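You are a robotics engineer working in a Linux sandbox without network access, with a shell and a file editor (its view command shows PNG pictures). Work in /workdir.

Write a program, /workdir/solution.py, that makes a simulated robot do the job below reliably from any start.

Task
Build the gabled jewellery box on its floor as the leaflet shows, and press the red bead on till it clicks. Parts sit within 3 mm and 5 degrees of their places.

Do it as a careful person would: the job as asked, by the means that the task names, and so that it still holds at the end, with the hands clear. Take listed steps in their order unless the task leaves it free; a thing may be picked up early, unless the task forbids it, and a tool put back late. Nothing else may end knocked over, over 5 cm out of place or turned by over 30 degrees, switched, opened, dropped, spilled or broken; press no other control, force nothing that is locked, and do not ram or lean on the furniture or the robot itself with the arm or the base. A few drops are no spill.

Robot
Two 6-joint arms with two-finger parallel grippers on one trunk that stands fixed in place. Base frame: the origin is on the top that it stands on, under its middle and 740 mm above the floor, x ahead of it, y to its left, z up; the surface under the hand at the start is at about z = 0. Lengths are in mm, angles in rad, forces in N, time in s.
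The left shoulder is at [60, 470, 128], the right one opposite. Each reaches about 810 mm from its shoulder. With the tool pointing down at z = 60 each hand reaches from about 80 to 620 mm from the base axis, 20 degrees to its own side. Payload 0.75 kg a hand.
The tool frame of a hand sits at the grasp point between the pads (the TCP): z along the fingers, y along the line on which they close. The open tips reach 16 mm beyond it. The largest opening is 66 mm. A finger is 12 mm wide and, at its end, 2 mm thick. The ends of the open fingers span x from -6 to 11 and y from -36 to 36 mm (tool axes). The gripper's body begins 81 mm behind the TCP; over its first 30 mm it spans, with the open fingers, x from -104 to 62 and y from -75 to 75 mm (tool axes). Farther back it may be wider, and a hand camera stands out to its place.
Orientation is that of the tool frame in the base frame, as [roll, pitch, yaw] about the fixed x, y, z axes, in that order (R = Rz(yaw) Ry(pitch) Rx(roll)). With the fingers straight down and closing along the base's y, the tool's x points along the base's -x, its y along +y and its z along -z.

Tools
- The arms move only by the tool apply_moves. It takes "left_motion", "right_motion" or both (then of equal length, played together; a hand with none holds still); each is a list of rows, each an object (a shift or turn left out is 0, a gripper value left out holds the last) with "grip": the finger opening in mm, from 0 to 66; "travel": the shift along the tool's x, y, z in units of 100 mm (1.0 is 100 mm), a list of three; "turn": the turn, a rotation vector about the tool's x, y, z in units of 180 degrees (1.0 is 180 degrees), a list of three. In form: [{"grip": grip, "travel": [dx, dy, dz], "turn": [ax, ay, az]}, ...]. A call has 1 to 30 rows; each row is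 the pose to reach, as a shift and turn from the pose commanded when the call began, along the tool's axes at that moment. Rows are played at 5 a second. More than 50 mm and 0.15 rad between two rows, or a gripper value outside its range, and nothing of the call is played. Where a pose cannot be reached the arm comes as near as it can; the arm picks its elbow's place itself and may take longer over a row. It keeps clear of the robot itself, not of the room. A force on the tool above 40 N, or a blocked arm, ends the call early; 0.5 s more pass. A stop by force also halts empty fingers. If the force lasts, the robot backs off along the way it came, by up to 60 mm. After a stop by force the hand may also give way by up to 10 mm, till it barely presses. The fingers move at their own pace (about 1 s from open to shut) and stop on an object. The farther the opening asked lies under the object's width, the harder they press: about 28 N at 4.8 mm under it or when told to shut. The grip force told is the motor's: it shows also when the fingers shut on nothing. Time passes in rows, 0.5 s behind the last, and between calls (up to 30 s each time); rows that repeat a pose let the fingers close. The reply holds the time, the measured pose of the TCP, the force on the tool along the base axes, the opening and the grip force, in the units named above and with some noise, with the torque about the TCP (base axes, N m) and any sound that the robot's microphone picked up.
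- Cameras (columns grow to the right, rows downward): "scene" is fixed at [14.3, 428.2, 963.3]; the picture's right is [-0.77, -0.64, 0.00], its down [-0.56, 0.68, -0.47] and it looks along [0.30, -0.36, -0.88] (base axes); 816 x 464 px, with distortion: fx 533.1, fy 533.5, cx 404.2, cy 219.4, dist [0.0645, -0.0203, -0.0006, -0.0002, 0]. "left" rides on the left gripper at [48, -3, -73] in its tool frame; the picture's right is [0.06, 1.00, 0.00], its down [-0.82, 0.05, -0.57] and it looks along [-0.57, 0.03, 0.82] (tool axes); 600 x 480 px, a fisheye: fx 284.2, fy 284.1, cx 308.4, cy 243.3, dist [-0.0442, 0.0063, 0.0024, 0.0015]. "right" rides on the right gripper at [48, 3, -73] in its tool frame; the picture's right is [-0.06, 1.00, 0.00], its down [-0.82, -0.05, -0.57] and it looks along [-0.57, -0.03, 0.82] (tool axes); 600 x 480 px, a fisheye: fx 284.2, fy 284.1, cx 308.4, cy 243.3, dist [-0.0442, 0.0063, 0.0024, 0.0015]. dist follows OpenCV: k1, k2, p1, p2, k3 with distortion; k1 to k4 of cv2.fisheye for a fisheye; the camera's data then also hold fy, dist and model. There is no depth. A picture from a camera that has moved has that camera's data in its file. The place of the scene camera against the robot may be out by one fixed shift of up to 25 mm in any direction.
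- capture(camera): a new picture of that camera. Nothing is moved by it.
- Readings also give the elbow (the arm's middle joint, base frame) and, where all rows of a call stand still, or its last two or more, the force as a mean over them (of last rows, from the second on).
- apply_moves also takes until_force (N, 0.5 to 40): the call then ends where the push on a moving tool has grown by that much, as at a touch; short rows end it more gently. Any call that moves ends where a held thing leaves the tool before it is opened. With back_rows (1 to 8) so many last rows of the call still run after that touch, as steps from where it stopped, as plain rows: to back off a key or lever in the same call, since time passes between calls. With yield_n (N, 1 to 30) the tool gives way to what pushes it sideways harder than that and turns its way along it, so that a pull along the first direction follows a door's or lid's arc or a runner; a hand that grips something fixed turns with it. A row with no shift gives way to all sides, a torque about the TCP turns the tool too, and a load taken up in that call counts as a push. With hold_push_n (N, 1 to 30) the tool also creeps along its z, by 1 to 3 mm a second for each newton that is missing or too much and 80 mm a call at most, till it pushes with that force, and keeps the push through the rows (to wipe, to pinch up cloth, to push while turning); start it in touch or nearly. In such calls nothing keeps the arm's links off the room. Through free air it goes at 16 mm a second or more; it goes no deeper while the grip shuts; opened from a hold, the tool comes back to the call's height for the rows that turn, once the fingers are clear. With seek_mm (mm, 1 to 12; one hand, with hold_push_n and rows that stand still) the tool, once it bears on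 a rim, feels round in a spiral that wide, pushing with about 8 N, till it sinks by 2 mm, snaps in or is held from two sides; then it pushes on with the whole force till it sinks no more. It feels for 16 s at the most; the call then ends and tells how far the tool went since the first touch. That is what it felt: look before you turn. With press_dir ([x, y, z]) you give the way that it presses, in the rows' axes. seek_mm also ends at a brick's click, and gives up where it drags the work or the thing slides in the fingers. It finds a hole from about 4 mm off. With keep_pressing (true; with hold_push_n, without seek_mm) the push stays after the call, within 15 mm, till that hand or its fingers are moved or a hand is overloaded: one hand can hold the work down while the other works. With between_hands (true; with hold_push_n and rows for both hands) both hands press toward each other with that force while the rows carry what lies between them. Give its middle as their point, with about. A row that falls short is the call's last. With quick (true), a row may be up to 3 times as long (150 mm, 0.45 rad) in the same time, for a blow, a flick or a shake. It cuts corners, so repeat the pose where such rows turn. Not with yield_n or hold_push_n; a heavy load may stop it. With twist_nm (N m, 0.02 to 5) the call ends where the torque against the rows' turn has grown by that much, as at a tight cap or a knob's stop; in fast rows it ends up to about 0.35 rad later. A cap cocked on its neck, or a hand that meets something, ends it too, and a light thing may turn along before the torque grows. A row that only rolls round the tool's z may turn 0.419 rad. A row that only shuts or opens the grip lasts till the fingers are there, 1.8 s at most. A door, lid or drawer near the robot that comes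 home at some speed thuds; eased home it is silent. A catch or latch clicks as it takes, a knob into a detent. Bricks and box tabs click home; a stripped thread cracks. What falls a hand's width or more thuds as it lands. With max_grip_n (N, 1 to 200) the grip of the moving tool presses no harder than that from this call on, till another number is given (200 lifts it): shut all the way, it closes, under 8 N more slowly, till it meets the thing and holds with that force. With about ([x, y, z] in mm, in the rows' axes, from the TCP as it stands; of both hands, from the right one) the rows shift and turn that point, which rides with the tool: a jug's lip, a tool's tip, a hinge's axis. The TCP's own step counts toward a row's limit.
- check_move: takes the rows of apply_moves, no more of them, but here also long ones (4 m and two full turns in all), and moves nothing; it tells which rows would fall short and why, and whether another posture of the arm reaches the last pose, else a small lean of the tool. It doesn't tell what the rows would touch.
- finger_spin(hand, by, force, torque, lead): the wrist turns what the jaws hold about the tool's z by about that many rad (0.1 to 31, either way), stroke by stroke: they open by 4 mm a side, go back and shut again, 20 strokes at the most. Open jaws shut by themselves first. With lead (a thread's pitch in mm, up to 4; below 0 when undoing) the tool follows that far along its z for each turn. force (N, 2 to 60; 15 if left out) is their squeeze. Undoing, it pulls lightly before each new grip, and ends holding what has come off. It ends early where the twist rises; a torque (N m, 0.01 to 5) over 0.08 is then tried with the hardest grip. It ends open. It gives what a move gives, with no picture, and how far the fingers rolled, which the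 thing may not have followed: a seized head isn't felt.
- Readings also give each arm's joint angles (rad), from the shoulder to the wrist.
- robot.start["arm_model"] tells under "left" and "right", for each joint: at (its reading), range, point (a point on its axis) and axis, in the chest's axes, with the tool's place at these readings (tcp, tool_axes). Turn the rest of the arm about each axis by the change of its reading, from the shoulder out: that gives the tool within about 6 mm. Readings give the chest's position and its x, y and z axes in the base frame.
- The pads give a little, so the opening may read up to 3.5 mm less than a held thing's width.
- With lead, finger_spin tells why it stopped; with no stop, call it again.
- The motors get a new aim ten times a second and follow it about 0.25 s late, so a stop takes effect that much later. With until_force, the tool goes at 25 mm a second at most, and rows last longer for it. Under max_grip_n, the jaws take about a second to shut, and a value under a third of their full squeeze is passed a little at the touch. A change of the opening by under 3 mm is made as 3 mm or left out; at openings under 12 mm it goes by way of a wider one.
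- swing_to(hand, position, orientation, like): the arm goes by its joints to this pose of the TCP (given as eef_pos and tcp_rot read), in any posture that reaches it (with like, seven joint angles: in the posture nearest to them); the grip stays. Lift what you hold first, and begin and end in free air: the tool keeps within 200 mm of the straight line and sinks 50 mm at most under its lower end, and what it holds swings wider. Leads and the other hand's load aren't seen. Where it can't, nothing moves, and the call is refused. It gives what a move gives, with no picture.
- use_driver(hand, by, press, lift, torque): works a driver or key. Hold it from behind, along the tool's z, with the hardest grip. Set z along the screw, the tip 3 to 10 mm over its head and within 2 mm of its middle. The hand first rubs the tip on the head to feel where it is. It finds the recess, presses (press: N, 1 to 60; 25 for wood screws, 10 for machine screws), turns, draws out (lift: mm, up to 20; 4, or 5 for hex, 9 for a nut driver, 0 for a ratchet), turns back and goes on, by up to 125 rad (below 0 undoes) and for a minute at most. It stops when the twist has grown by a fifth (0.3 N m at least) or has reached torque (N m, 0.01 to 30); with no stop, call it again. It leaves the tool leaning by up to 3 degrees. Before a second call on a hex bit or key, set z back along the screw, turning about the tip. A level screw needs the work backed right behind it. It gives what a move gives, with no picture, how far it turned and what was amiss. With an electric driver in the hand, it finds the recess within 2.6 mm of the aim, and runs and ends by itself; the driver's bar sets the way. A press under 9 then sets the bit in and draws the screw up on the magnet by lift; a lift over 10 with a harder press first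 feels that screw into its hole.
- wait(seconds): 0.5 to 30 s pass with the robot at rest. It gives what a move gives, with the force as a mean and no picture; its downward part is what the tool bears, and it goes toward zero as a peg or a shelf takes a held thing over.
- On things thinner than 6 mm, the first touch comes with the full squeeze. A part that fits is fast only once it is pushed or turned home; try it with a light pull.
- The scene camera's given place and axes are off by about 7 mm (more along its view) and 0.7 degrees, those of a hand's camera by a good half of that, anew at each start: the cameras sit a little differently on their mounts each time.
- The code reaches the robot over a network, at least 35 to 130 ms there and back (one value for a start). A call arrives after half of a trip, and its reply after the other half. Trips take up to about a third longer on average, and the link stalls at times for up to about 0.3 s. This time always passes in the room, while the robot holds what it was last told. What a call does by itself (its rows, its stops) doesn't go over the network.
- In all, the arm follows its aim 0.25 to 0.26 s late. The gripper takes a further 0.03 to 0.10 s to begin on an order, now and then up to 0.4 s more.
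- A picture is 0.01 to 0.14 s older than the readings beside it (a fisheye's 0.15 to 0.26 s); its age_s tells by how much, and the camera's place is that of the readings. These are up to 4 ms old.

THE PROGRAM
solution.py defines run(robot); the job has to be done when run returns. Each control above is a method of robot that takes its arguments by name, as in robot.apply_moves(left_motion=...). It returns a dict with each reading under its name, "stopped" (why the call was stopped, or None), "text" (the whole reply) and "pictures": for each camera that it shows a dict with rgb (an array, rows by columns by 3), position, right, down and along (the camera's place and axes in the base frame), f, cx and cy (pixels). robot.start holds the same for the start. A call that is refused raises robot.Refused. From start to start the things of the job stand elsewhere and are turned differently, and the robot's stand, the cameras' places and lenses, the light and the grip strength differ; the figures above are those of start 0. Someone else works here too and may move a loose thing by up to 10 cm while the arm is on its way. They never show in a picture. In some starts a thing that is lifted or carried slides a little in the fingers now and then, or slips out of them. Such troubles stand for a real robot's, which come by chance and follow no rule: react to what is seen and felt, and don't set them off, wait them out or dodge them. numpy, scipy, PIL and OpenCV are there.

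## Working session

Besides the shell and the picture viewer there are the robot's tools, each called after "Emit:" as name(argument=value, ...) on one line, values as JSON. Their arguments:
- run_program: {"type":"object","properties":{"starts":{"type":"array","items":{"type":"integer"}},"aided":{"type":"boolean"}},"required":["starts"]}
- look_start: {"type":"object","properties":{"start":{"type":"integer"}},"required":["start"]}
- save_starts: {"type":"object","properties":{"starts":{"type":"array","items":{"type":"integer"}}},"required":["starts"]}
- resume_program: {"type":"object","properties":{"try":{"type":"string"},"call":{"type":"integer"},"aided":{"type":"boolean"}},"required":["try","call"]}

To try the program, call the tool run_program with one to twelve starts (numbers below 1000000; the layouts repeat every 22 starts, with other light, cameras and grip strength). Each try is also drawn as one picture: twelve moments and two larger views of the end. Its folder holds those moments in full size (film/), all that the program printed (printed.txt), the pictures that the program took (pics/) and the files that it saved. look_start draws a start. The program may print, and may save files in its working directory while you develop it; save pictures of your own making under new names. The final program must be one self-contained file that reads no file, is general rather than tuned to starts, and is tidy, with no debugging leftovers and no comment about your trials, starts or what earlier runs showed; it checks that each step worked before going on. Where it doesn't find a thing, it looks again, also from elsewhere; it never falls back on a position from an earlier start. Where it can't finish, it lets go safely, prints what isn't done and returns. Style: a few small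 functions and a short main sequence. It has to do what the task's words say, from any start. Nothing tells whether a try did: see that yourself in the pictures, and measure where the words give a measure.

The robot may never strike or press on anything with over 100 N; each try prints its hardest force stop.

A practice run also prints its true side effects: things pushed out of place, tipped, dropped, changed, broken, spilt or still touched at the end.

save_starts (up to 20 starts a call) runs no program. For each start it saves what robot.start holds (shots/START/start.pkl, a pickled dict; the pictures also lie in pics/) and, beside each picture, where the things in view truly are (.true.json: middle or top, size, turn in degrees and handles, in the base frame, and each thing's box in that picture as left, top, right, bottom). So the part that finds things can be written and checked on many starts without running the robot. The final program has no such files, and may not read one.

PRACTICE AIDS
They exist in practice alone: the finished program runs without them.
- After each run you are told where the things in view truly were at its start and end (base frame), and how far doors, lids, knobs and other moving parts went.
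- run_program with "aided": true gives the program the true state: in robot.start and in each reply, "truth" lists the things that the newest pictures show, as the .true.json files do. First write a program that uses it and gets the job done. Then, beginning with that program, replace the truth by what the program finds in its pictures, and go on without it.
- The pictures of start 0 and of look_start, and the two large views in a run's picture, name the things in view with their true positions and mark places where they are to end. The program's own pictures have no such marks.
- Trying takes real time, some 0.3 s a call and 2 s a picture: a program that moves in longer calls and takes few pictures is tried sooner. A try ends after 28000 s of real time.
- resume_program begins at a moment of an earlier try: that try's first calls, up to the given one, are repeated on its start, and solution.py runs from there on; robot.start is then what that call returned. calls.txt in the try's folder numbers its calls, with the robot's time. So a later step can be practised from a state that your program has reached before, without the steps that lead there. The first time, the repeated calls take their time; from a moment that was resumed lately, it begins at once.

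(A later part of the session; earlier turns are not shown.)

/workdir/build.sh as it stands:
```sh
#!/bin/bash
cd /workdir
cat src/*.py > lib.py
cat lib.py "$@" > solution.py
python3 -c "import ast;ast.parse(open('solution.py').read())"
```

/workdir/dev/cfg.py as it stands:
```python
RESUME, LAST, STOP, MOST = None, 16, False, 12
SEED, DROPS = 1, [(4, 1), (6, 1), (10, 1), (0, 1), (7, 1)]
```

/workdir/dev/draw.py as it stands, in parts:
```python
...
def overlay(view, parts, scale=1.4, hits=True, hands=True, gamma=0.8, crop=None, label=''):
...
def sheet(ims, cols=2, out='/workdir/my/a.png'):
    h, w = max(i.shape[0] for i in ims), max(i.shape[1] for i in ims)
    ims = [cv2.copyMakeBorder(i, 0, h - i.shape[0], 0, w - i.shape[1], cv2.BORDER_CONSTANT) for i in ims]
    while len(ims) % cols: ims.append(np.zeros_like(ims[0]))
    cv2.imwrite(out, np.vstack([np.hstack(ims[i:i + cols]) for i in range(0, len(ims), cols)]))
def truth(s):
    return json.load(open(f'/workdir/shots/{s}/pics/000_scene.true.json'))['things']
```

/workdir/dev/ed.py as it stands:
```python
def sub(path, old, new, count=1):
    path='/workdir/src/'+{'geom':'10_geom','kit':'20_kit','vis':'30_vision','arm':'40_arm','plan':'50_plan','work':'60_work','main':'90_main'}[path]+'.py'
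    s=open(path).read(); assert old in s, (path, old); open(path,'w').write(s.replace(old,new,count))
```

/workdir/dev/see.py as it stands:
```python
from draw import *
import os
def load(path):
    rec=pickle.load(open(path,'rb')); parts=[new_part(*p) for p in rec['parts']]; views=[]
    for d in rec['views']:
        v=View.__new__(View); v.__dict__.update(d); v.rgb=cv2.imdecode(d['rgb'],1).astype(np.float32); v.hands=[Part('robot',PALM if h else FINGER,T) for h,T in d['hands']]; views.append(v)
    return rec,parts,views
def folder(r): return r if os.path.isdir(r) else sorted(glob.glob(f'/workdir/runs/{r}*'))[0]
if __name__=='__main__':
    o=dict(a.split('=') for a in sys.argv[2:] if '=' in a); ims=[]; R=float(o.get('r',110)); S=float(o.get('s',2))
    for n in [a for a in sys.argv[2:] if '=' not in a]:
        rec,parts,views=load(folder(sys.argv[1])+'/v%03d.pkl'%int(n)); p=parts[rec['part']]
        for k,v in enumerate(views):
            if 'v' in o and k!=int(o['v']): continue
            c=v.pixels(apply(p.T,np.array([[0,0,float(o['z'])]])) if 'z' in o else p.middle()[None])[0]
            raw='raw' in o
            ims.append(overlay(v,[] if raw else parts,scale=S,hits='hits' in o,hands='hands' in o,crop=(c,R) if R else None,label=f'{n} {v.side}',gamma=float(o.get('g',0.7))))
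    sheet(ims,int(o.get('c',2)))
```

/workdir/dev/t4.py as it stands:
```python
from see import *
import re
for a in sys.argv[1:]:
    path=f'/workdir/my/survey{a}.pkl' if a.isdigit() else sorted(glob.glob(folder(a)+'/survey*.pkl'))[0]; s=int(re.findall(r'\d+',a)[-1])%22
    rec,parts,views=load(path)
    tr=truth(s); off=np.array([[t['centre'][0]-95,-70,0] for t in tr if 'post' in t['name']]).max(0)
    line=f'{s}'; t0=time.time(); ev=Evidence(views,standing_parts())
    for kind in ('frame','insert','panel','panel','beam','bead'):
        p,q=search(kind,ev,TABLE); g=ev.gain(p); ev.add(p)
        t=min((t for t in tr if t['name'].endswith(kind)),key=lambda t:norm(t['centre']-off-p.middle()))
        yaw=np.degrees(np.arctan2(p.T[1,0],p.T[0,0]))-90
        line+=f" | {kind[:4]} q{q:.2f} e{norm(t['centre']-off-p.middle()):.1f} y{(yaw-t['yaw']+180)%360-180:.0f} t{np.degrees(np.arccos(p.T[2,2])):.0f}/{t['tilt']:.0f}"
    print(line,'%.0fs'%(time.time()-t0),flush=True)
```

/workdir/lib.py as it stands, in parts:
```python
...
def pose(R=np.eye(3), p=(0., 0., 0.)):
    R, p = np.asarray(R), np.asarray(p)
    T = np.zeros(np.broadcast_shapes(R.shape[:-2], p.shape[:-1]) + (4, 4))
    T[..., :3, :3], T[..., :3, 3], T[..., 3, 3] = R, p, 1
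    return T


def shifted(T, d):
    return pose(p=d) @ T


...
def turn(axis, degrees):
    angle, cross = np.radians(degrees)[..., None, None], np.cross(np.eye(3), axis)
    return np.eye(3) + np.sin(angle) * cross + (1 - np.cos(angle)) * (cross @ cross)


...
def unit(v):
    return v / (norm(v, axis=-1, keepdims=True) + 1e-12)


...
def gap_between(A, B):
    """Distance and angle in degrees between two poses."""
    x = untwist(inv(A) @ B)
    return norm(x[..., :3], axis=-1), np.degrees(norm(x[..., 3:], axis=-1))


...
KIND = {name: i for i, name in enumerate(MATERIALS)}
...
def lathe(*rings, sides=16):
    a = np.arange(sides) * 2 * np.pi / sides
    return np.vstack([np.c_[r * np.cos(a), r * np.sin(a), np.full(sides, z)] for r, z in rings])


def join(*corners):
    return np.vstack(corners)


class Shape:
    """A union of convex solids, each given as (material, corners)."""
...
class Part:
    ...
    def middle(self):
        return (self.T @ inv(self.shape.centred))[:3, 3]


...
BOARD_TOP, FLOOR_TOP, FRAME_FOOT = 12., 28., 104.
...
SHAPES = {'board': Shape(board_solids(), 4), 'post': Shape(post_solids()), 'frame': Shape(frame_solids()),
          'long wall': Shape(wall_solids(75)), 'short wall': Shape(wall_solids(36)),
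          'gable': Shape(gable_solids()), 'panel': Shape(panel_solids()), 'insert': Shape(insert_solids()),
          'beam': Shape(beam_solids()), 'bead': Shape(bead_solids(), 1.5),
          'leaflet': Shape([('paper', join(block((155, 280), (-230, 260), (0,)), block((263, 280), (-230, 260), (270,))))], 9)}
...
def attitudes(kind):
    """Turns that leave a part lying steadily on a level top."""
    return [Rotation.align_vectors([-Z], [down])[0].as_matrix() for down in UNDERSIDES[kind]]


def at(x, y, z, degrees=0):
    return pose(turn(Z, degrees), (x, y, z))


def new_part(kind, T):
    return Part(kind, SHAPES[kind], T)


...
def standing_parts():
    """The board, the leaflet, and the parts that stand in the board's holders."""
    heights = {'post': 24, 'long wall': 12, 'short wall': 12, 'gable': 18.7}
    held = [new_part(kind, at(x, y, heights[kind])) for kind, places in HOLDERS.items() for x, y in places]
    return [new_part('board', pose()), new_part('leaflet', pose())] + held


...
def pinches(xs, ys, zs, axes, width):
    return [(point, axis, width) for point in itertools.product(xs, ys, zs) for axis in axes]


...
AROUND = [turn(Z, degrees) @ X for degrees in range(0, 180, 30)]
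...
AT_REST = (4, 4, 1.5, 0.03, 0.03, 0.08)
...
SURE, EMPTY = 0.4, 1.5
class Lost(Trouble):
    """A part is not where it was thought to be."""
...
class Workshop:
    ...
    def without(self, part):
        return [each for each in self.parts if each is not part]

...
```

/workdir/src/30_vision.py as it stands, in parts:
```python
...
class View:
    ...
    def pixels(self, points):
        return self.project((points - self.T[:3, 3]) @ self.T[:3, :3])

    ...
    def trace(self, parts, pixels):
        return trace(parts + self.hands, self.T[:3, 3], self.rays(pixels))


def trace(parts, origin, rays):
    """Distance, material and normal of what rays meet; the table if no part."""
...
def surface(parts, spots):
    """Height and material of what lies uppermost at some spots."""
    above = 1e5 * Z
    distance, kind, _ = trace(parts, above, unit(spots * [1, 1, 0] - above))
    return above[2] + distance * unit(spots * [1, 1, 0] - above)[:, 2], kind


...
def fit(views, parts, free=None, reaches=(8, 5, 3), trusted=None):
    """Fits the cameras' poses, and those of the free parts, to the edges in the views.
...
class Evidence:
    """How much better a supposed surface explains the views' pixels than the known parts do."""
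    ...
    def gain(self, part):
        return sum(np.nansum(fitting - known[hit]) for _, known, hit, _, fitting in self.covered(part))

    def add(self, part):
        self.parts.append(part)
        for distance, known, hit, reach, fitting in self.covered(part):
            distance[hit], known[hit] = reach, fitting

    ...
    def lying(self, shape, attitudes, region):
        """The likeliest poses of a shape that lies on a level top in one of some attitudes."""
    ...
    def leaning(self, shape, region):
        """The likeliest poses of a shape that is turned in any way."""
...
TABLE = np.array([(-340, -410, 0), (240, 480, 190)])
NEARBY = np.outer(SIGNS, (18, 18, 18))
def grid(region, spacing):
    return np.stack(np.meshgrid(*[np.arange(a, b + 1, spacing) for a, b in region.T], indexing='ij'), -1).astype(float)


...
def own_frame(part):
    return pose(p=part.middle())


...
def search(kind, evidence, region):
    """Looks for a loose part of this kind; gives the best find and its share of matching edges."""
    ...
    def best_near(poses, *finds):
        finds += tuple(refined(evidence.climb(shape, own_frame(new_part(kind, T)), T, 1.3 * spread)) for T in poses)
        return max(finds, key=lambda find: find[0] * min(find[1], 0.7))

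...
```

```bash
cat /tmp/o1 /tmp/o2; cat /tmp/bash_jobs.1000/ee517c2dd189/rc 2>/dev/null; ps aux | grep t4.py | head
```

```text
0 | fram q0.75 e0.2 y-180 t0/0 | inse q0.88 e0.3 y180 t0/0 | pane q0.92 e0.3 y-0 t1/0 | pane q0.89 e0.6 y-0 t0/0 | beam q0.75 e1.2 y180 t4/0 | bead q0.92 e2.1 y107 t0/0 116s
12 | fram q0.81 e0.2 y-180 t0/0 | inse q0.84 e0.5 y-0 t0/0 | pane q0.91 e0.2 y0 t0/0 | pane q0.95 e0.2 y-0 t1/0 | beam q0.77 e0.6 y180 t2/0 | bead q0.84 e3.3 y141 t11/87 119s
15 | fram q0.84 e0.3 y-180 t0/0 | inse q0.85 e0.3 y180 t0/0 | pane q0.95 e0.4 y-0 t1/0 | pane q0.86 e0.6 y0 t0/0 | beam q0.80 e0.6 y1 t16/15 | bead q0.94 e2.1 y-16 t0/0 117s
16 | fram q0.82 e0.2 y-180 t0/0 | inse q0.78 e0.4 y0 t0/0 | pane q0.95 e0.2 y0 t1/0 | pane q0.85 e0.7 y-0 t6/7 | beam q0.88 e0.6 y1 t8/7 | bead q0.90 e2.4 y-50 t0/0 118s
1 | fram q0.80 e0.1 y-180 t0/0 | inse q0.82 e0.3 y180 t0/0 | pane q0.94 e0.4 y0 t1/0 | pane q0.81 e0.6 y-0 t1/0 | beam q0.78 e0.5 y-180 t7/7 | bead q0.84 e2.3 y-80 t0/0 124s
2 | fram q0.79 e0.3 y-180 t0/0 | inse q0.80 e0.1 y-180 t0/0 | pane q0.94 e0.3 y0 t1/0 | pane q0.86 e0.2 y-0 t0/0 | beam q0.75 e0.7 y1 t10/11 | bead q0.94 e1.9 y-104 t1/0 133s
18 | fram q0.84 e0.2 y1 t0/0 | inse q0.80 e0.4 y-180 t0/0 | pane q0.91 e0.2 y0 t1/0 | pane q0.90 e0.6 y1 t0/0 | beam q0.80 e0.1 y-1 t11/11 | bead q0.81 e2.3 y124 t1/0 118s
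7 | fram q0.84 e0.2 y-180 t0/0 | inse q0.86 e0.1 y180 t0/0 | pane q0.95 e0.3 y-0 t1/0 | pane q0.87 e0.3 y0 t7/7 | beam q0.79 e0.7 y180 t8/8 | bead q0.84 e3.0 y-104 t0/0 118s
3 | fram q0.73 e0.2 y0 t0/0 | inse q0.86 e0.2 y0 t0/0 | pane q0.93 e0.1 y-0 t1/0 | pane q0.85 e0.3 y-0 t6/6 | beam q0.86 e1.0 y-179 t8/8 | bead q0.64 e1.7 y6 t0/0 118s
5 | fram q0.85 e0.2 y-180 t0/0 | inse q0.79 e0.2 y180 t0/0 | pane q0.95 e0.3 y0 t1/0 | pane q0.87 e0.4 y-0 t8/8 | beam q0.77 e0.5 y0 t0/0 | bead q0.75 e2.1 y60 t0/0 119s
6 | fram q0.86 e0.3 y-180 t0/0 | inse q0.83 e0.2 y0 t0/0 | pane q0.96 e0.1 y0 t1/0 | pane q0.83 e0.3 y-1 t11/11 | beam q0.87 e1.0 y179 t15/14 | bead q0.58 e1.8 y-178 t87/0 125s
12 | fram q0.78 e0.3 y-180 t0/0 | inse q0.74 e0.5 y180 t0/0 | pane q0.91 e0.2 y0 t0/0 | pane q0.95 e0.1 y-0 t1/0 | beam q0.70 e0.5 y180 t1/0 | bead q0.85 e3.3 y136 t1/87 136s
0
agent     9162  0.0  0.0   4320  2684 ?        S    00:29   0:00 grep t4.py
```

```bash
cd /workdir/dev && export OMP_NUM_THREADS=1 && python3 - <<'E'
from ed import sub
sub('vis','''        return max(finds, key=lambda find: find[0] * min(find[1], 0.7))

    find = best_near(evidence.lying(shape, attitudes(kind), region) + evidence.leaning(shape, region))
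''','''        return max(finds, key=lambda find: find[0] * min(find[1], 0.7))

    find = best_near(evidence.lying(shape, attitudes(kind), region), (0, 0, new_part(kind, pose(p=region.mean(0)))))
    if find[1] < 0.7 and kind != 'bead':
        find = best_near(evidence.leaning(shape, region), find)
''')
sub('work','''            if fit(seen, self.without(part) + [trial], {trial: (own_frame(part), AT_REST)}, (5, 3))[0] < 0.6 * SURE:
                self.parts.remove(part)
''','''            quality, = fit(seen, self.without(part) + [trial], {trial: (own_frame(part), AT_REST)}, (8, 5, 3))
            if quality < 0.6 * SURE:
                self.parts.remove(part)
            elif quality > SURE and max(gap_between(part.T, trial.T)) > 3:
                part.T = trial.T
''')
sub('work','''            if quality > SURE:
                self.parts.append(part)''','''            if quality > 0.6 * SURE:
                self.parts.append(part)''')
sub('work','''        if quality < SURE:
            raise Lost(part)
        if norm(found''','''        if quality < 0.8 * SURE:
            raise Lost(part)
        if norm(found''')
E
cd .. && ./build.sh dev/cfg.py dev/hook.py; grep -H "INSPECT bead" runs/*/log.txt | cut -c1-170; SKIP="watch|slide" dev/lg 030_start12 15 | head -30
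```

```text
runs/028_start13/log.txt: 865  1022   v001 INSPECT bead q0.21 [-56.2 244.9 23.4] [-0.60 -0.80 0.04] gain 256/0 cpu 7
runs/029_start13/log.txt:  75   119   v002 INSPECT bead q0.77 [-226.6 193.1 10.1] [0.00 0.01 1.00] gain 699/0 cpu 16
runs/030_start12/log.txt: 889  1186   v161 INSPECT bead q0.58 [-207.4 302.5 8.7] [0.99 0.09 0.05] gain 464/0 cpu 329
runs/030_start5/log.txt: 883  1155   v159 INSPECT bead q0.75 [-120.4 409.2 21.5] [-0.00 -0.00 1.00] gain 424/0 cpu 330
runs/030_start6/log.txt: 873  1078   v158 INSPECT bead q0.75 [-90.2 177.2 21.8] [-0.00 -0.00 1.00] gain 466/0 cpu 322
877 STEP 15 bead
879 grip l 66 gap 66.0 moved [-0.0 -0.2 0.1][-0.0 0.1 -0.1]
889 v161 INSPECT q0.58 [-207.4 302.5 8.7] [0.99 0.09 0.05] gain 464/0 cpu 329
889 TAKE bead left [-215 302 8] az-174 t12 -> [0 0 170] az-90 t75 cost 2.67 cpu 329
890 grip l 28 gap 27.9 moved [-0.2 0.5 -0.1][0.0 -0.0 0.1]
893 v162 q0.52 d1.2/0.5  0.62/0.4
896 grip l 0 gap 14.3 moved [-0.3 1.2 -0.0][0.3 0.1 -0.0]
897 REFUSED swing_to it found no way there; nothing moved
904 v163 q-1.00 d0.0/0.0 [1.6 -0.4 29.1][-0.1 -0.6 0.1] 0.49/1.0 0.78/1.0
904 TROUBLE Lost('the bead is not where it was') [1 6 223] [-109 -19 238]
905 grip l 0 gap 14.3 moved [0.4 -0.0 0.0][-0.0 0.0 0.0]
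911 v164 q-1.00 d0.0/0.0 [0.5 0.8 27.4][0.2 0.0 -0.0] 0.45/1.0 0.77/1.0
911 TROUBLE Lost('the bead is not where it was') [0 7 222] [-109 -18 239]
912 grip l 0 gap 14.3 moved [0.1 0.3 -0.9][0.1 0.1 0.1]
918 v165 q-1.00 d0.0/0.0 [1.2 0.7 26.7][0.4 -0.0 0.1] 0.41/0.9 0.80/1.2
918 TROUBLE Lost('the bead is not where it was') [1 7 221] [-109 -18 239]
919 grip l 0 gap 14.3 moved [-0.0 0.4 -0.8][0.0 0.1 -0.0]
925 v166 q-1.00 d0.0/0.0 [1.7 0.9 25.9][0.2 -0.2 0.2] 0.51/0.8 0.78/1.1
925 TROUBLE Lost('the bead is not where it was') [1 7 220] [-109 -19 238]
926 grip l 0 gap 14.3 moved [-0.1 0.1 -0.7][0.1 0.1 -0.0]
932 v167 q-1.00 d0.0/0.0 [1.1 1.4 27.0][0.2 -0.3 0.1] 0.48/1.0 0.78/1.3
932 TROUBLE Lost('the bead is not where it was') [1 8 221] [-108 -20 238]
933 grip l 0 gap 14.3 moved [-0.1 0.0 -0.8][0.1 0.0 0.1]
939 v168 q-1.00 d0.0/0.0 [0.8 0.9 26.4][0.2 -0.0 0.1] 0.47/0.8 0.77/1.1
939 TROUBLE Lost('the bead is not where it was') [1 7 221] [-108 -21 239]
940 grip l 0 gap 14.3 moved [-0.1 0.1 -0.5][0.1 0.1 0.0]
946 v169 q-1.00 d0.0/0.0 [0.6 1.3 27.4][0.3 -0.1 0.1] 0.47/1.1 0.77/1.0
946 TROUBLE Lost('the bead is not where it was') [0 7 222] [-108 -21 240]
947 grip l 0 gap 14.3 moved [-0.1 -0.0 -0.8][0.1 0.1 -0.1]
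953 v170 q-1.00 d0.0/0.0 [-0.4 1.1 25.7][0.3 -0.3 -0.1] 0.51/0.6 0.77/1.2
```

```bash
cd /workdir/dev && export OMP_NUM_THREADS=1 && cat > t20.py <<'E'
from see import *
ims=[]
for run,n in (('029_start13',2),('030_start12',161),('030_start5',159),('030_start6',158)):
    rec,parts,views=load(folder(run)+'/v%03d.pkl'%n); p0=parts[rec['part']]; known=[p for p in parts if p is not p0]
    ev=Evidence(views,known); out=[]
    for k in range(2):
        p,q=search('bead',ev,NEARBY+p0.middle()+np.random.uniform(-4,4,3)); out.append('q%.2f g%.0f up%s'%(q,ev.gain(p),p.T[2,:3]))
    print(run,p.middle(),out,flush=True)
    for v in views: ims.append(overlay(v,[p],scale=6,hits=False,hands=False,crop=(v.pixels(p.middle()[None])[0],22),gamma=0.7))
rec,parts,views=load(folder('030_start12')+'/v163.pkl'); p=parts[rec['part']]
for v in views: 
    for m in (0,1): ims.append(overlay(v,[p]*m,scale=3,hits=False,hands=False,crop=(v.pixels(p.middle()[None])[0],44),gamma=0.6))
sheet(ims,6)
E
python3 t20.py
```

```text
029_start13 [-226.62  193.15   10.23] ['q0.79 g918 up[-0. -0.  1.]', 'q0.81 g917 up[-0.01 -0.01  1.  ]']
030_start12 [-211.06  302.07    8.56] ['q0.58 g526 up[-1.   -0.    0.06]', 'q0.56 g530 up[-1.   -0.    0.06]']
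030_start5 [-120.44  409.33   21.19] ['q0.91 g827 up[-0. -0.  1.]', 'q0.93 g824 up[0. 0. 1.]']
030_start6 [-90.08 177.21  21.69] ['q0.87 g803 up[-0.  0.  1.]', 'q0.83 g807 up[-0.  0.  1.]']
```

View /workdir/my/a.png

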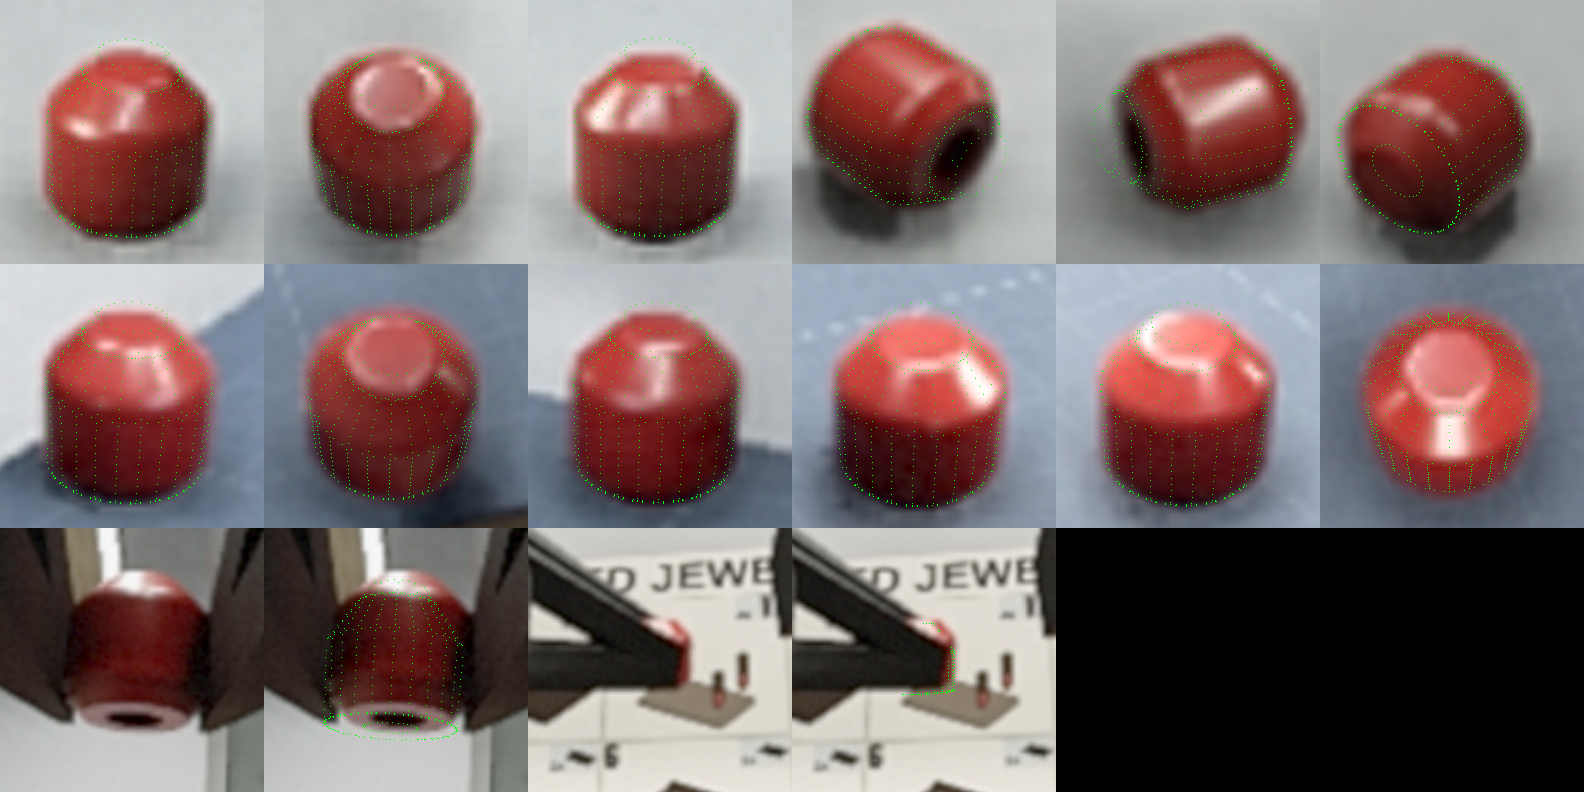

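```bash
cd /workdir/dev && export OMP_NUM_THREADS=1 && cat > t21.py <<'E'
from see import *
import lib
print([t for t in truth(5) if 'bead' in t['name']])
def shape(r0,z1,r1,z2,r2,r3,H=16):
    return Shape([('ruby', lathe((r0,0),(r1,z1),(r2,z2),(r3,H),sides=24)), ('dark', lathe((3, -0.02), (3, 1)))],1.5)
ims=[]
sh=shape(*[float(a) for a in sys.argv[1:7]])
for run,n,z in (('029_start13',2,0),('030_start12',161,None),('030_start5',159,12),('030_start6',158,12)):
    rec,parts,views=load(folder(run)+'/v%03d.pkl'%n); p0=parts[rec['part']]; known=[p for p in parts if p is not p0]
    T=p0.T.copy()
    if z is not None: T[2,3]=z
    else: T=shifted(T,[-3,0,0])
    p=Part('bead',sh,T); q=fit(views,known+[p],{p:(own_frame(p),np.array((5,5,1,.002,.002,.3)))},(8,5,3)); print(q,p.middle(),p.T[2,3])
    for v in views: ims.append(overlay(v,[p],scale=9,hits=True,hands=False,crop=(v.pixels(p.middle()[None])[0],20),gamma=0.7))
sheet(ims,4)
E
python3 t21.py 5.3 2.3 7.8 11 7.8 3.6
```

```text
[{'name': 'ridge bead', 'centre': [219.0, 339.0, 20.0], 'size': [16.0, 16.0, 16.0], 'yaw': -80.0, 'tilt': 0, 'foot_top_z': [12.0, 28.0], 'box': [328, 364, 338, 375]}]
[np.float64(0.7058823529411765)] [-226.6   193.21    8.59] 0.5988479620629636
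[np.float64(0.625)] [-207.9   302.46    8.33] 7.9165210316589345
[np.float64(0.8099173553719008)] [-120.38  409.23   19.99] 12.00255294515578
[np.float64(0.7168141592920354)] [-90.13 177.32  20.05] 12.058667121654645
```

View /workdir/my/a.png

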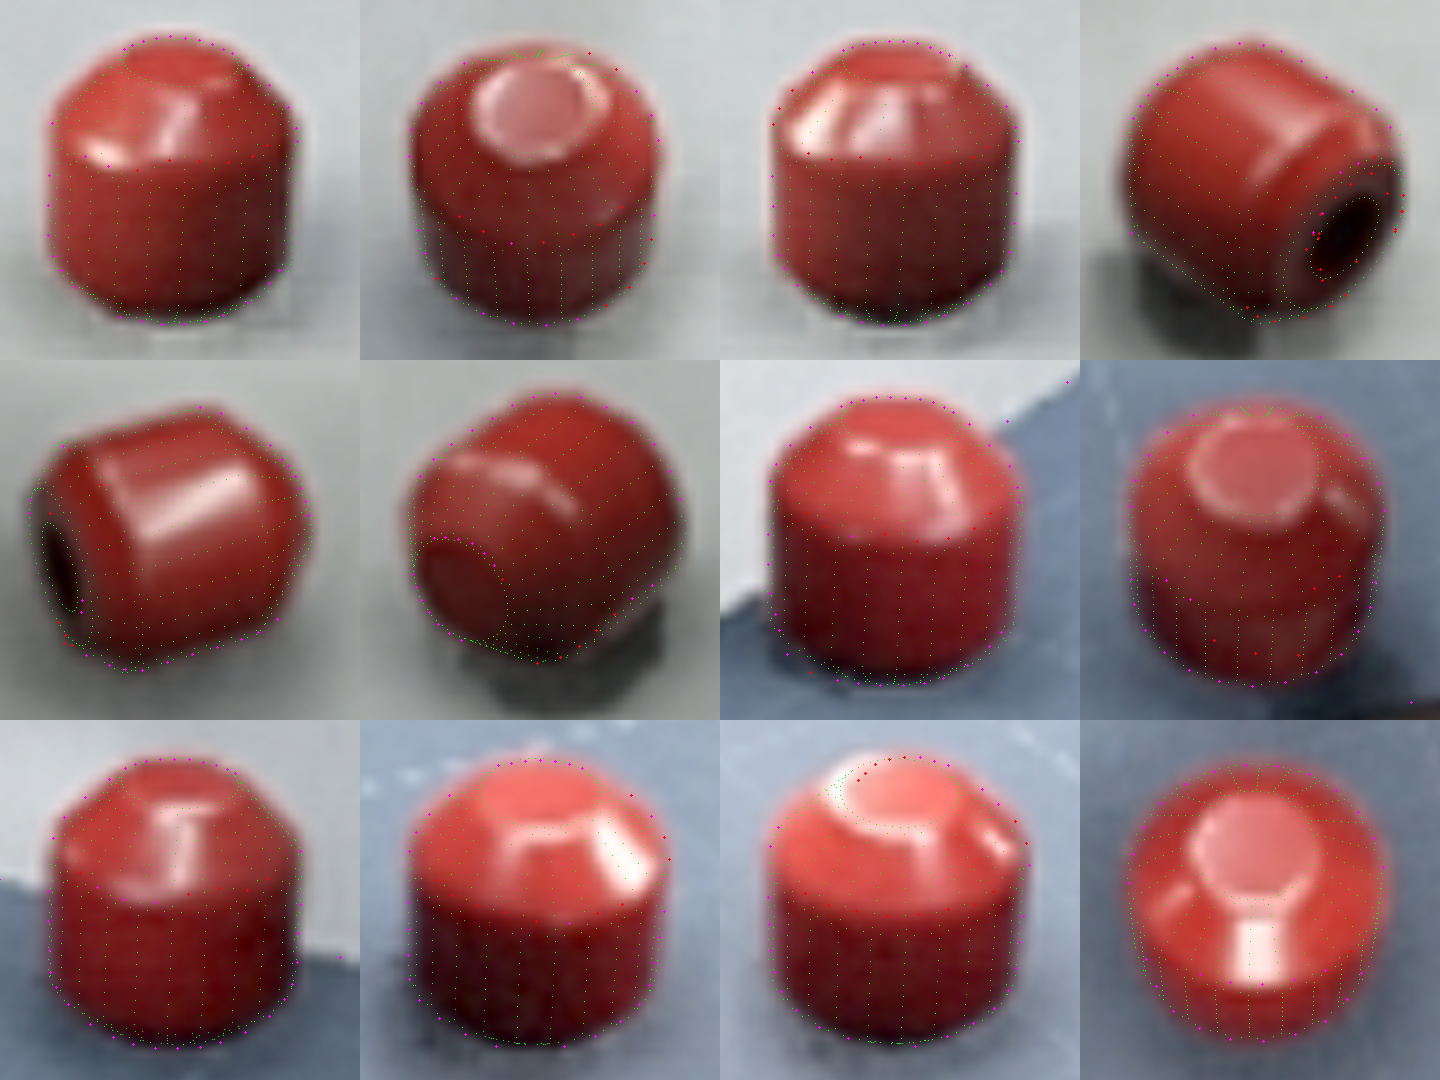

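```bash
cd /workdir/dev && export OMP_NUM_THREADS=1 && python3 - <<'E'
from ed import sub
sub('geom',"'ruby': [(180, 55, 50), (70, 16, 15)],","'ruby': [(180, 55, 50), (70, 16, 15)], 'sheen': [(190, 110, 105), (92, 56, 54)],")
E
cd .. && ./build.sh dev/cfg.py dev/hook.py && cd dev && cat > t22.py <<'E'
from see import *
import lib
def shape(base,top):
    return Shape([('ruby', lathe((5.3,0),(7.9,2.4),(7.9,11),(4.6,15),sides=24)),(top,lathe((4.6,15),(3.8,16),sides=12)), (base,lathe((5.2,-0.01),(5.2,0.1),sides=12)),('dark', lathe((2.9, -0.02), (2.9, 1),sides=12))],1.5)
recs=[]
for run in ('029_start13','030_start12','030_start5','030_start6'):
    L=[]
    for f in sorted(glob.glob(folder(run)+'/v*.pkl'))[-45:]:
        rec=pickle.load(open(f,'rb'))
        if rec['tag']=='locate' and rec['parts'][rec['part']][0]=='bead' and rec['parts'][rec['part']][1][2,3]>100: L.append(f)
    recs+=L[:3]+L[-2:]
for base,top in eval(sys.argv[1]):
    lib.SHAPES['bead']=shape(base,top); qs=[]; zs=[]
    for f in recs:
        rec,parts,views=load(f); p=parts[rec['part']]; T0=p.T; p.T=T0@pose(p=-1.5*Z)
        for v in views: v.T=v.expected
        q=fit(views,parts,{p:(rec['frame'],np.array(rec['spread']))},(12,8,5,3),[parts[i] for i in rec['fixed']])[0]; qs.append(q); zs.append((inv(T0)@p.T)[:3,3].round(1))
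    print(base,top,np.array(qs).round(2),'mean %.2f'%np.mean(qs),flush=True); print('   ',*zs[::2])
    out=[]
    for run,n in (('029_start13',2),('030_start12',161),('030_start5',159),('030_start6',158)):
        rec,parts,views=load(folder(run)+'/v%03d.pkl'%n); p0=parts[rec['part']]; known=[p for p in parts if p is not p0]
        ev=Evidence(views,known); p,q=search('bead',ev,NEARBY+p0.middle()); tw=new_part('bead',p.T@pose(turn(X,180),16*Z))
        out.append('q%.2f g%.0f/%.0f up%s'%(q,ev.gain(p),ev.gain(tw),p.T[2,:3].round(1)))
    print('   ',out,flush=True)
E
python3 - <<'E'
from ed import sub
sub('kit',"'bead': [-Z, (1, 0, -0.055)]","'bead': [-Z, X]")
E
cd .. && ./build.sh dev/cfg.py dev/hook.py && cd dev; (python3 t22.py "[('ruby','ruby'),('sheen','ruby')]" > /tmp/o1 2>&1 & python3 t22.py "[('sheen','glare'),('pine','glare')]" > /tmp/o2 2>&1; wait); cat /tmp/o1 /tmp/o2
```

```text
ruby ruby [0.27 0.27 0.24 0.27 0.26 0.46 0.48 0.46 0.25 0.4  0.35 0.48 0.5  0.28 0.49] mean 0.36
    [-0.4 -0.3  1.9] [-0.5 -0.1  1.8] [-0.6 -0.1  1.6] [ 0.2  0.  -1.1] [ 0.1  0.  -0. ] [-0.3 -0.  -1. ] [-0.   0.1 -1.2] [ 0.5  1.  -0.9]
    ['q0.70 g890/716 up[-0. -0.  1.]', 'q0.56 g726/584 up[-1. -0.  0.]', 'q0.79 g805/574 up[0. 0. 1.]', 'q0.74 g774/605 up[-0.  0.  1.]']
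sheen ruby [0.29 0.32 0.25 0.27 0.29 0.46 0.48 0.46 0.25 0.4  0.35 0.48 0.5  0.28 0.49] mean 0.37
    [-1.7 -0.3  1.2] [-1.6 -0.1  1.1] [-1.6 -0.2  0.9] [ 0.2  0.  -1.1] [ 0.1  0.  -0. ] [-0.3 -0.  -1. ] [-0.   0.1 -1.2] [ 0.5  1.  -0.9]
    ['q0.72 g886/772 up[-0.  0.  1.]', 'q0.46 g714/516 up[-0.  0.  1.]', 'q0.75 g808/583 up[ 0. -0.  1.]', 'q0.72 g774/634 up[ 0. -0.  1.]']
sheen glare [0.38 0.36 0.39 0.35 0.36 0.54 0.53 0.45 0.29 0.37 0.41 0.51 0.56 0.33 0.46] mean 0.42
    [-1.7 -0.3  1.2] [-1.6 -0.3  1.2] [-1.6 -0.   0.9] [ 0.2 -0.  -1.1] [ 0.2  0.1 -0. ] [-0.3 -0.  -1. ] [-0.1  0.1 -1.2] [ 0.5  0.9 -0.9]
    ['q0.66 g915/788 up[-0.  0.  1.]', 'q0.41 g703/485 up[0. 0. 1.]', 'q0.78 g831/566 up[-0. -0.  1.]', 'q0.71 g850/641 up[0. 0. 1.]']
pine glare [0.26 0.35 0.3  0.28 0.33 0.54 0.53 0.45 0.29 0.37 0.41 0.51 0.56 0.33 0.46] mean 0.40
    [-1.6 -0.1  1.2] [-1.6 -0.2  1.2] [-1.6 -0.1  1. ] [ 0.2 -0.  -1.1] [ 0.2  0.1 -0. ] [-0.3 -0.  -1. ] [-0.1  0.1 -1.2] [ 0.5  0.9 -0.9]
    ['q0.66 g919/703 up[-0.  0.  1.]', 'q0.62 g631/614 up[-1.  0.  0.]', 'q0.75 g834/472 up[-0.  0.  1.]', 'q0.75 g855/513 up[-0. -0.  1.]']
```

```bash
cd /workdir/dev && export OMP_NUM_THREADS=1 && cat > t23.py <<'E'
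from see import *
import lib
def shape(base,top):
    return Shape([('ruby', lathe((5.3,0),(7.9,2.4),(7.9,11),(4.6,15),sides=24)),(top,lathe((4.6,15),(3.8,16),sides=12)), (base,lathe((5.2,-0.01),(5.2,0.1),sides=12)),('dark', lathe((2.9, -0.02), (2.9, 1),sides=12))],1.5)
for base,top in eval(sys.argv[1]):
    sh=lib.SHAPES['bead']=shape(base,top)
    for run,n in (('030_start12',161),('030_start6',158)):
        rec,parts,views=load(folder(run)+'/v%03d.pkl'%n); p0=parts[rec['part']]; known=[p for p in parts if p is not p0]
        c=np.array([-207.9,302.46,8] if n==161 else [-90.1,177.3,20]); out=[]
        Evidence.STEP=int(sys.argv[2]); ev=Evidence(views,known)
        for R in [np.eye(3)]+[turn(Z,a)@turn(Y,90) for a in range(0,360,45)]:
            p=new_part('bead',pose(R,c)@sh.centred); q,=fit(views,known+[p],{p:(own_frame(p),np.array((5,5,1,.002,.002,.3)))},(5,3))
            out.append('%.0f:%.2f/%.0f'%(np.degrees(np.arctan2(p.T[1,2],p.T[0,2])),q,ev.gain(p)))
        print(base,top,n,*out,flush=True)
E
(python3 t23.py "[('ruby','ruby'),('sheen','ruby')]" 2 > /tmp/o1 2>&1 & python3 t23.py "[('ruby','glare'),('sheen','glare')]" 2 > /tmp/o2 2>&1; wait); cat /tmp/o1 /tmp/o2
python3 - <<'E'
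from see import *
rec,parts,views=load(folder('030_start12')+'/v161.pkl')
for v in views:
    c=v.pixels(np.array([[-207.9,302.46,8]]))[0].round().astype(int); print(c)
    for y in range(c[1]-12,c[1]+13,4): print(' '.join('%3d,%3d,%3d|'%tuple(v.rgb[y,x]) for x in range(c[0]-14,c[0]+15,4)))
E
```

```text
ruby ruby 161 133:0.42/702 7:0.54/728 38:0.43/674 96:0.36/614 138:0.42/678 -173:0.52/673 -147:0.43/674 -82:0.39/652 -38:0.47/653
ruby ruby 158 48:0.72/774 7:0.47/653 43:0.43/696 83:0.47/672 139:0.61/695 -177:0.55/654 -125:0.54/714 -97:0.38/682 -38:0.53/687
sheen ruby 161 133:0.42/702 7:0.67/766 44:0.42/623 93:0.33/563 138:0.37/662 -172:0.52/629 -144:0.43/631 -80:0.35/620 -38:0.48/638
sheen ruby 158 48:0.72/774 1:0.36/634 51:0.44/655 81:0.45/613 140:0.62/686 -178:0.52/661 -126:0.45/673 -89:0.30/635 -34:0.50/644
ruby glare 161 108:0.40/694 7:0.51/714 36:0.42/678 94:0.45/602 129:0.42/652 -172:0.56/684 -147:0.50/678 -86:0.34/657 -37:0.43/645
ruby glare 158 31:0.71/854 1:0.48/668 47:0.41/699 93:0.45/606 138:0.70/691 -177:0.51/673 -128:0.60/688 -96:0.42/687 -38:0.60/678
sheen glare 161 108:0.40/694 6:0.64/731 33:0.45/652 90:0.33/554 132:0.42/656 -172:0.58/628 -147:0.51/619 -84:0.30/638 -38:0.45/632
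sheen glare 158 31:0.71/854 -4:0.32/619 51:0.46/693 87:0.39/542 138:0.74/691 -176:0.53/671 -130:0.49/653 -94:0.31/646 -35:0.52/646
[306 155]
125,129,126|  54, 47, 46|  27,  8,  8|  30, 10,  9|  20,  3,  2|  23, 14, 13|  16, 16, 15|  59, 60, 59|
 92, 87, 85|   9,  1,  1|  17,  3,  3|  41, 11,  9|  36,  6,  6|  35,  8,  7|  39, 24, 22|  63, 64, 63|
 24, 14, 13|   2,  0,  0|  45, 18, 17|  71,  9,  7|  65, 10,  8|  57,  8,  6|  46,  9,  9|  58, 42, 40|
 40, 20, 18|  56, 21, 19| 105, 21, 16| 101, 16, 11| 110, 21, 16|  97, 15, 10|  77, 13,  9|  53, 16, 13|
123, 54, 49| 137, 31, 26| 131, 32, 26| 165, 71, 64| 140, 31, 25| 126, 23, 17| 107, 19, 13|  88, 40, 37|
165,128,125| 167, 64, 57| 191, 90, 83| 194,101, 94| 165, 54, 48| 148, 32, 25| 133, 27, 21| 154,124,122|
175,180,177| 185,170,167| 153, 63, 58| 168, 46, 39| 179, 64, 58| 166, 52, 46| 159,101, 97| 174,178,174|
[305 159]
 84, 89, 86|  65, 64, 63|  55, 46, 45|  37, 18, 17|  32,  6,  5|  29,  6,  4|  28, 18, 16|  64, 65, 63|
 97, 97, 95|  46, 12, 10|  50,  8,  7|  59, 10,  8|  61,  9,  8|  54,  7,  6|  34, 15, 14|  49, 44, 42|
102, 83, 82|  73, 11,  8|  78, 10,  7|  85, 14, 10|  92, 22, 18|  75, 10,  7|  48, 20, 18|  17, 10,  9|
 79, 34, 32|  98, 18, 14| 107, 26, 22| 120, 44, 39| 156, 93, 87|  87, 12,  9|  76, 18, 17|  13,  4,  2|
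102, 55, 52| 121, 33, 28| 176,117,110| 228,187,180| 178,115,108| 153, 77, 73|  92, 14, 10|  56, 28, 26|
147,132,129| 108, 21, 15| 183,116,111| 137, 48, 42| 139, 43, 37| 146, 59, 54|  96, 14, 10| 101, 64, 60|
147,153,149| 158,139,135| 117, 30, 26| 127, 26, 21| 110, 20, 16| 113, 52, 48| 145,119,115| 142,145,142|
[303 156]
 36, 36, 36|  17, 16, 15|  30, 21, 20|  10,  2,  1|  14,  4,  3|  28, 19, 18|  66, 67, 65|  97,101, 99|
 30, 29, 28|  44, 28, 27|  28,  6,  5|  26,  7,  6|  27,  5,  4|  36,  8,  6|  32, 11,  9| 104,106,105|
 48, 32, 30|  38,  9,  8|  40,  8,  6|  44,  7,  6|  51,  9,  7|  46,  8,  7|  43, 11,  9| 100, 91, 90|
 41, 10,  9|  51,  9,  8|  61, 10,  8|  68, 10,  8|  80, 14, 10|  89, 22, 19|  66, 10,  8| 106, 78, 75|
 55,  8,  7|  71, 10,  7|  89, 17, 14| 117, 48, 44| 108, 30, 26| 120, 37, 32| 107, 23, 20| 110, 75, 73|
 74, 26, 24|  94, 16, 13| 108, 18, 13| 123, 28, 24| 183,106,100| 147, 62, 57| 119, 44, 38| 156,149,147|
150,141,138|  97, 17, 14| 124, 20, 15| 135, 23, 18| 135, 23, 19| 129, 62, 58| 153,148,145| 149,154,152|
```

```bash
cd /workdir/dev && export OMP_NUM_THREADS=1 && python3 - <<'E'
from ed import sub
sub('kit','''    return [('ruby', lathe((7.3, 0), (7.8, 9), (4.6, 14), sides=24)), ('glare', lathe((4.6, 14), (3.3, 16), sides=12)),
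            ('pine', lathe((7.2, -0.01), (7.2, 0.1), sides=24)), ('dark', lathe((3, -0.02), (3, 1)))]''','''    return [('ruby', lathe((5.3, 0), (7.9, 2.4), (7.9, 11), (4.6, 15), sides=24)), ('glare', lathe((4.6, 15), (3.8, 16))),
            ('sheen', lathe((5.2, -0.01), (5.2, 0.1))), ('dark', lathe((2.9, -0.02), (2.9, 1)))]''')
sub('kit',"at(0, 0, FRAME_FOOT + 67.5), 9.5","at(0, 0, FRAME_FOOT + 66.4), 10.5")
sub('kit',"'bead': [-Z, X]}","'bead': [-Z, X, Z, (0.77, 0, 0.64)]}")
sub('plan',"pinches([0], [0], [9], AROUND, 16)","pinches([0], [0], [9.5], AROUND, 16)")
sub('vis','''    def lying(self, shape, attitudes, region):
        """The likeliest poses of a shape that lies on a level top in one of some attitudes."""
        spots = grid(''','''    def lying(self, kind, region):
        """The likeliest poses of a part that lies steadily on a level top."""
        shape, spots = SHAPES[kind], grid(''')
sub('vis','''        height, kind = surface(self.parts, spots)
        spots = (spots + np.outer(height, Z))[(height < 30) & (kind != KIND['felt']) & (kind != KIND['pale'])]
''','''        height, material = surface(self.parts, spots)
        spots = (spots + np.outer(height, Z))[(height < 30) | (kind == 'bead')]
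''')
sub('vis','''zip(attitudes if len(spots) else [], (3, 2, 2, 2))''','''zip(attitudes(kind) if len(spots) else [], (2, 7, 1, 4) if kind == 'bead' else (3, 2, 2, 2))''')
sub('vis','''evidence.lying(shape, attitudes(kind), region)''','''evidence.lying(kind, region)''')
sub('vis','''        height, material = surface(self.parts, spots)
''','''        height = surface(self.parts, spots)
''')
sub('vis','''    """Height and material of what lies uppermost at some spots."""
    above = 1e5 * Z
    distance, kind, _ = trace(parts, above, unit(spots * [1, 1, 0] - above))
    return above[2] + distance * unit(spots * [1, 1, 0] - above)[:, 2], kind''','''    """Height of what lies uppermost at some spots."""
    rays = unit(spots * [1, 1, 0] - 1e5 * Z)
    return 1e5 + trace(parts, 1e5 * Z, rays)[0] * rays[:, 2]''')
sub('vis','surface(parts, points)[0]','surface(parts, points)')
sub('work','surface(self.without(arm.load), points)[0]','surface(self.without(arm.load), points)')
E
cd .. && ./build.sh dev/cfg.py dev/hook.py && cd dev && cat > t24.py <<'E'
from see import *
for s in sys.argv[1:]:
    path=f'/workdir/my/survey{s}.pkl' if s.isdigit() else sorted(glob.glob(folder(s)+'/survey*.pkl'))[0]
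    rec,parts,views=load(path); p0=[p for p in parts if p.kind=='bead']; known=[p for p in parts if p.kind!='bead']
    if not p0:
        known=standing_parts(); ev=Evidence(views,known)
        for kind in ('frame','insert','panel','panel','beam'): ev.add(search(kind,ev,TABLE)[0])
    else: ev=Evidence(views,known)
    t=time.time(); p,q=search('bead',ev,TABLE); print(s,p.middle(),p0 and p0[0].middle(),'q%.2f'%q,p.T[2,:3].round(1),'%.0fs'%(time.time()-t),flush=True)
E
(python3 t20.py > /tmp/o1 2>&1 & python3 t24.py 030_start1 030_start2 030_start3 030_start5 030_start6 030_start12 018_start7 026_start0 037_start4 > /tmp/o2 2>&1; wait); cat /tmp/o1 /tmp/o2
```

```text
029_start13 [-226.64  193.19    8.62] ['q0.68 g921 up[0.   0.01 1.  ]', 'q0.69 g920 up[0.01 0.   1.  ]']
030_start12 [-207.66  302.62    8.24] ['q0.62 g741 up[-1. -0. -0.]', 'q0.63 g746 up[-1.    0.    0.01]']
030_start5 [-120.36  409.23   19.92] ['q0.74 g833 up[0. 0. 1.]', 'q0.75 g830 up[0.01 0.   1.  ]']
030_start6 [-90.06 177.23  20.13] ['q0.73 g854 up[0. 0. 1.]', 'q0.73 g848 up[0. 0. 1.]']
030_start1 [-234.12  267.84    8.88] [-233.88  267.76   10.91] q0.65 [ 0. -0.  1.] 22s
030_start2 [-86.15  93.02  21.23] [-86.21  93.14  22.67] q0.78 [-0. -0.  1.] 23s
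030_start3 [-206.02  137.77    6.82] [-205.35  137.75   11.43] q0.57 [-0.  0. -1.] 22s
030_start5 [-120.27  409.15   20.61] [-120.24  409.03   22.3 ] q0.80 [ 0. -0.  1.] 24s
030_start6 [-90.12 177.11  21.  ] [-90.16 177.11  22.61] q0.80 [0. 0. 1.] 23s
030_start12 [-208.65  302.71    9.83] [-208.18  302.57   12.27] q0.76 [ 0. -0.  1.] 22s
018_start7 [-236.49  336.76    7.63] [-235.99  337.35    8.94] q0.74 [-1. -0. -0.] 23s
026_start0 [-135.37  381.9    21.12] [-135.86  382.12   19.31] q0.84 [ 0. -0.  1.] 21s
037_start4 [-79.23 126.05  21.19] [-79.23 126.04  22.43] q0.85 [ 0. -0.  1.] 22s
```

```bash
cd /workdir/dev && export OMP_NUM_THREADS=1 && sed -i 's/p.T\[2,:3\]))/p.T[:3,2]))/' t20.py && sed -i "s/for run,n in (('029_start13',2),('030_start12',161),('030_start5',159),('030_start6',158)):/for run,n in (('030_start12',161),('030_start12',161)):/" t20.py && (python3 t20.py > /tmp/o1 2>&1 & python3 t17.py 037_start4:5:long_wall 037_start4:22:gable 037_start4:34:post 037_start13:17:gable 037_start13:34:short_wall 037_start13:3:long_wall > /tmp/o2 2>&1; wait); cat /tmp/o1 /tmp/o2
```

```text
030_start12 [-207.56  302.67    8.29] ['q0.63 g744 up[1.   0.09 0.  ]', 'q0.63 g738 up[0.99 0.12 0.01]']
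030_start12 [-207.59  302.66    8.27] ['q0.64 g734 up[0.99 0.12 0.01]', 'q0.63 g736 up[ 0.99  0.13 -0.  ]']
037_start4:5:long_wall found [ 32. -61.  66.] [0.01 0.   1.  ] q0.83 g15220 pl1.00 3+17s
037_start4:22:gable found [  81. -110.   21.] [ 0.95 -0.24 -0.21] q0.42 g4815 pl0.97 3+16s
037_start4:34:post found [194. 296.   6.] [-1.   -0.02  0.  ] q0.52 g463 pl0.97 3+25s
037_start13:17:gable found [-129.   45.   33.] [ 0.04  0.79 -0.61] q0.69 g4078 pl0.97 3+15s
037_start13:34:short_wall found [-106. -219.   48.] [-0.  1.  0.] q0.86 g4107 pl0.97 3+14s
037_start13:3:long_wall found [ 87. -67.  43.] [-0.94 -0.35 -0.02] q0.74 g24921 pl0.97 3+7s
```

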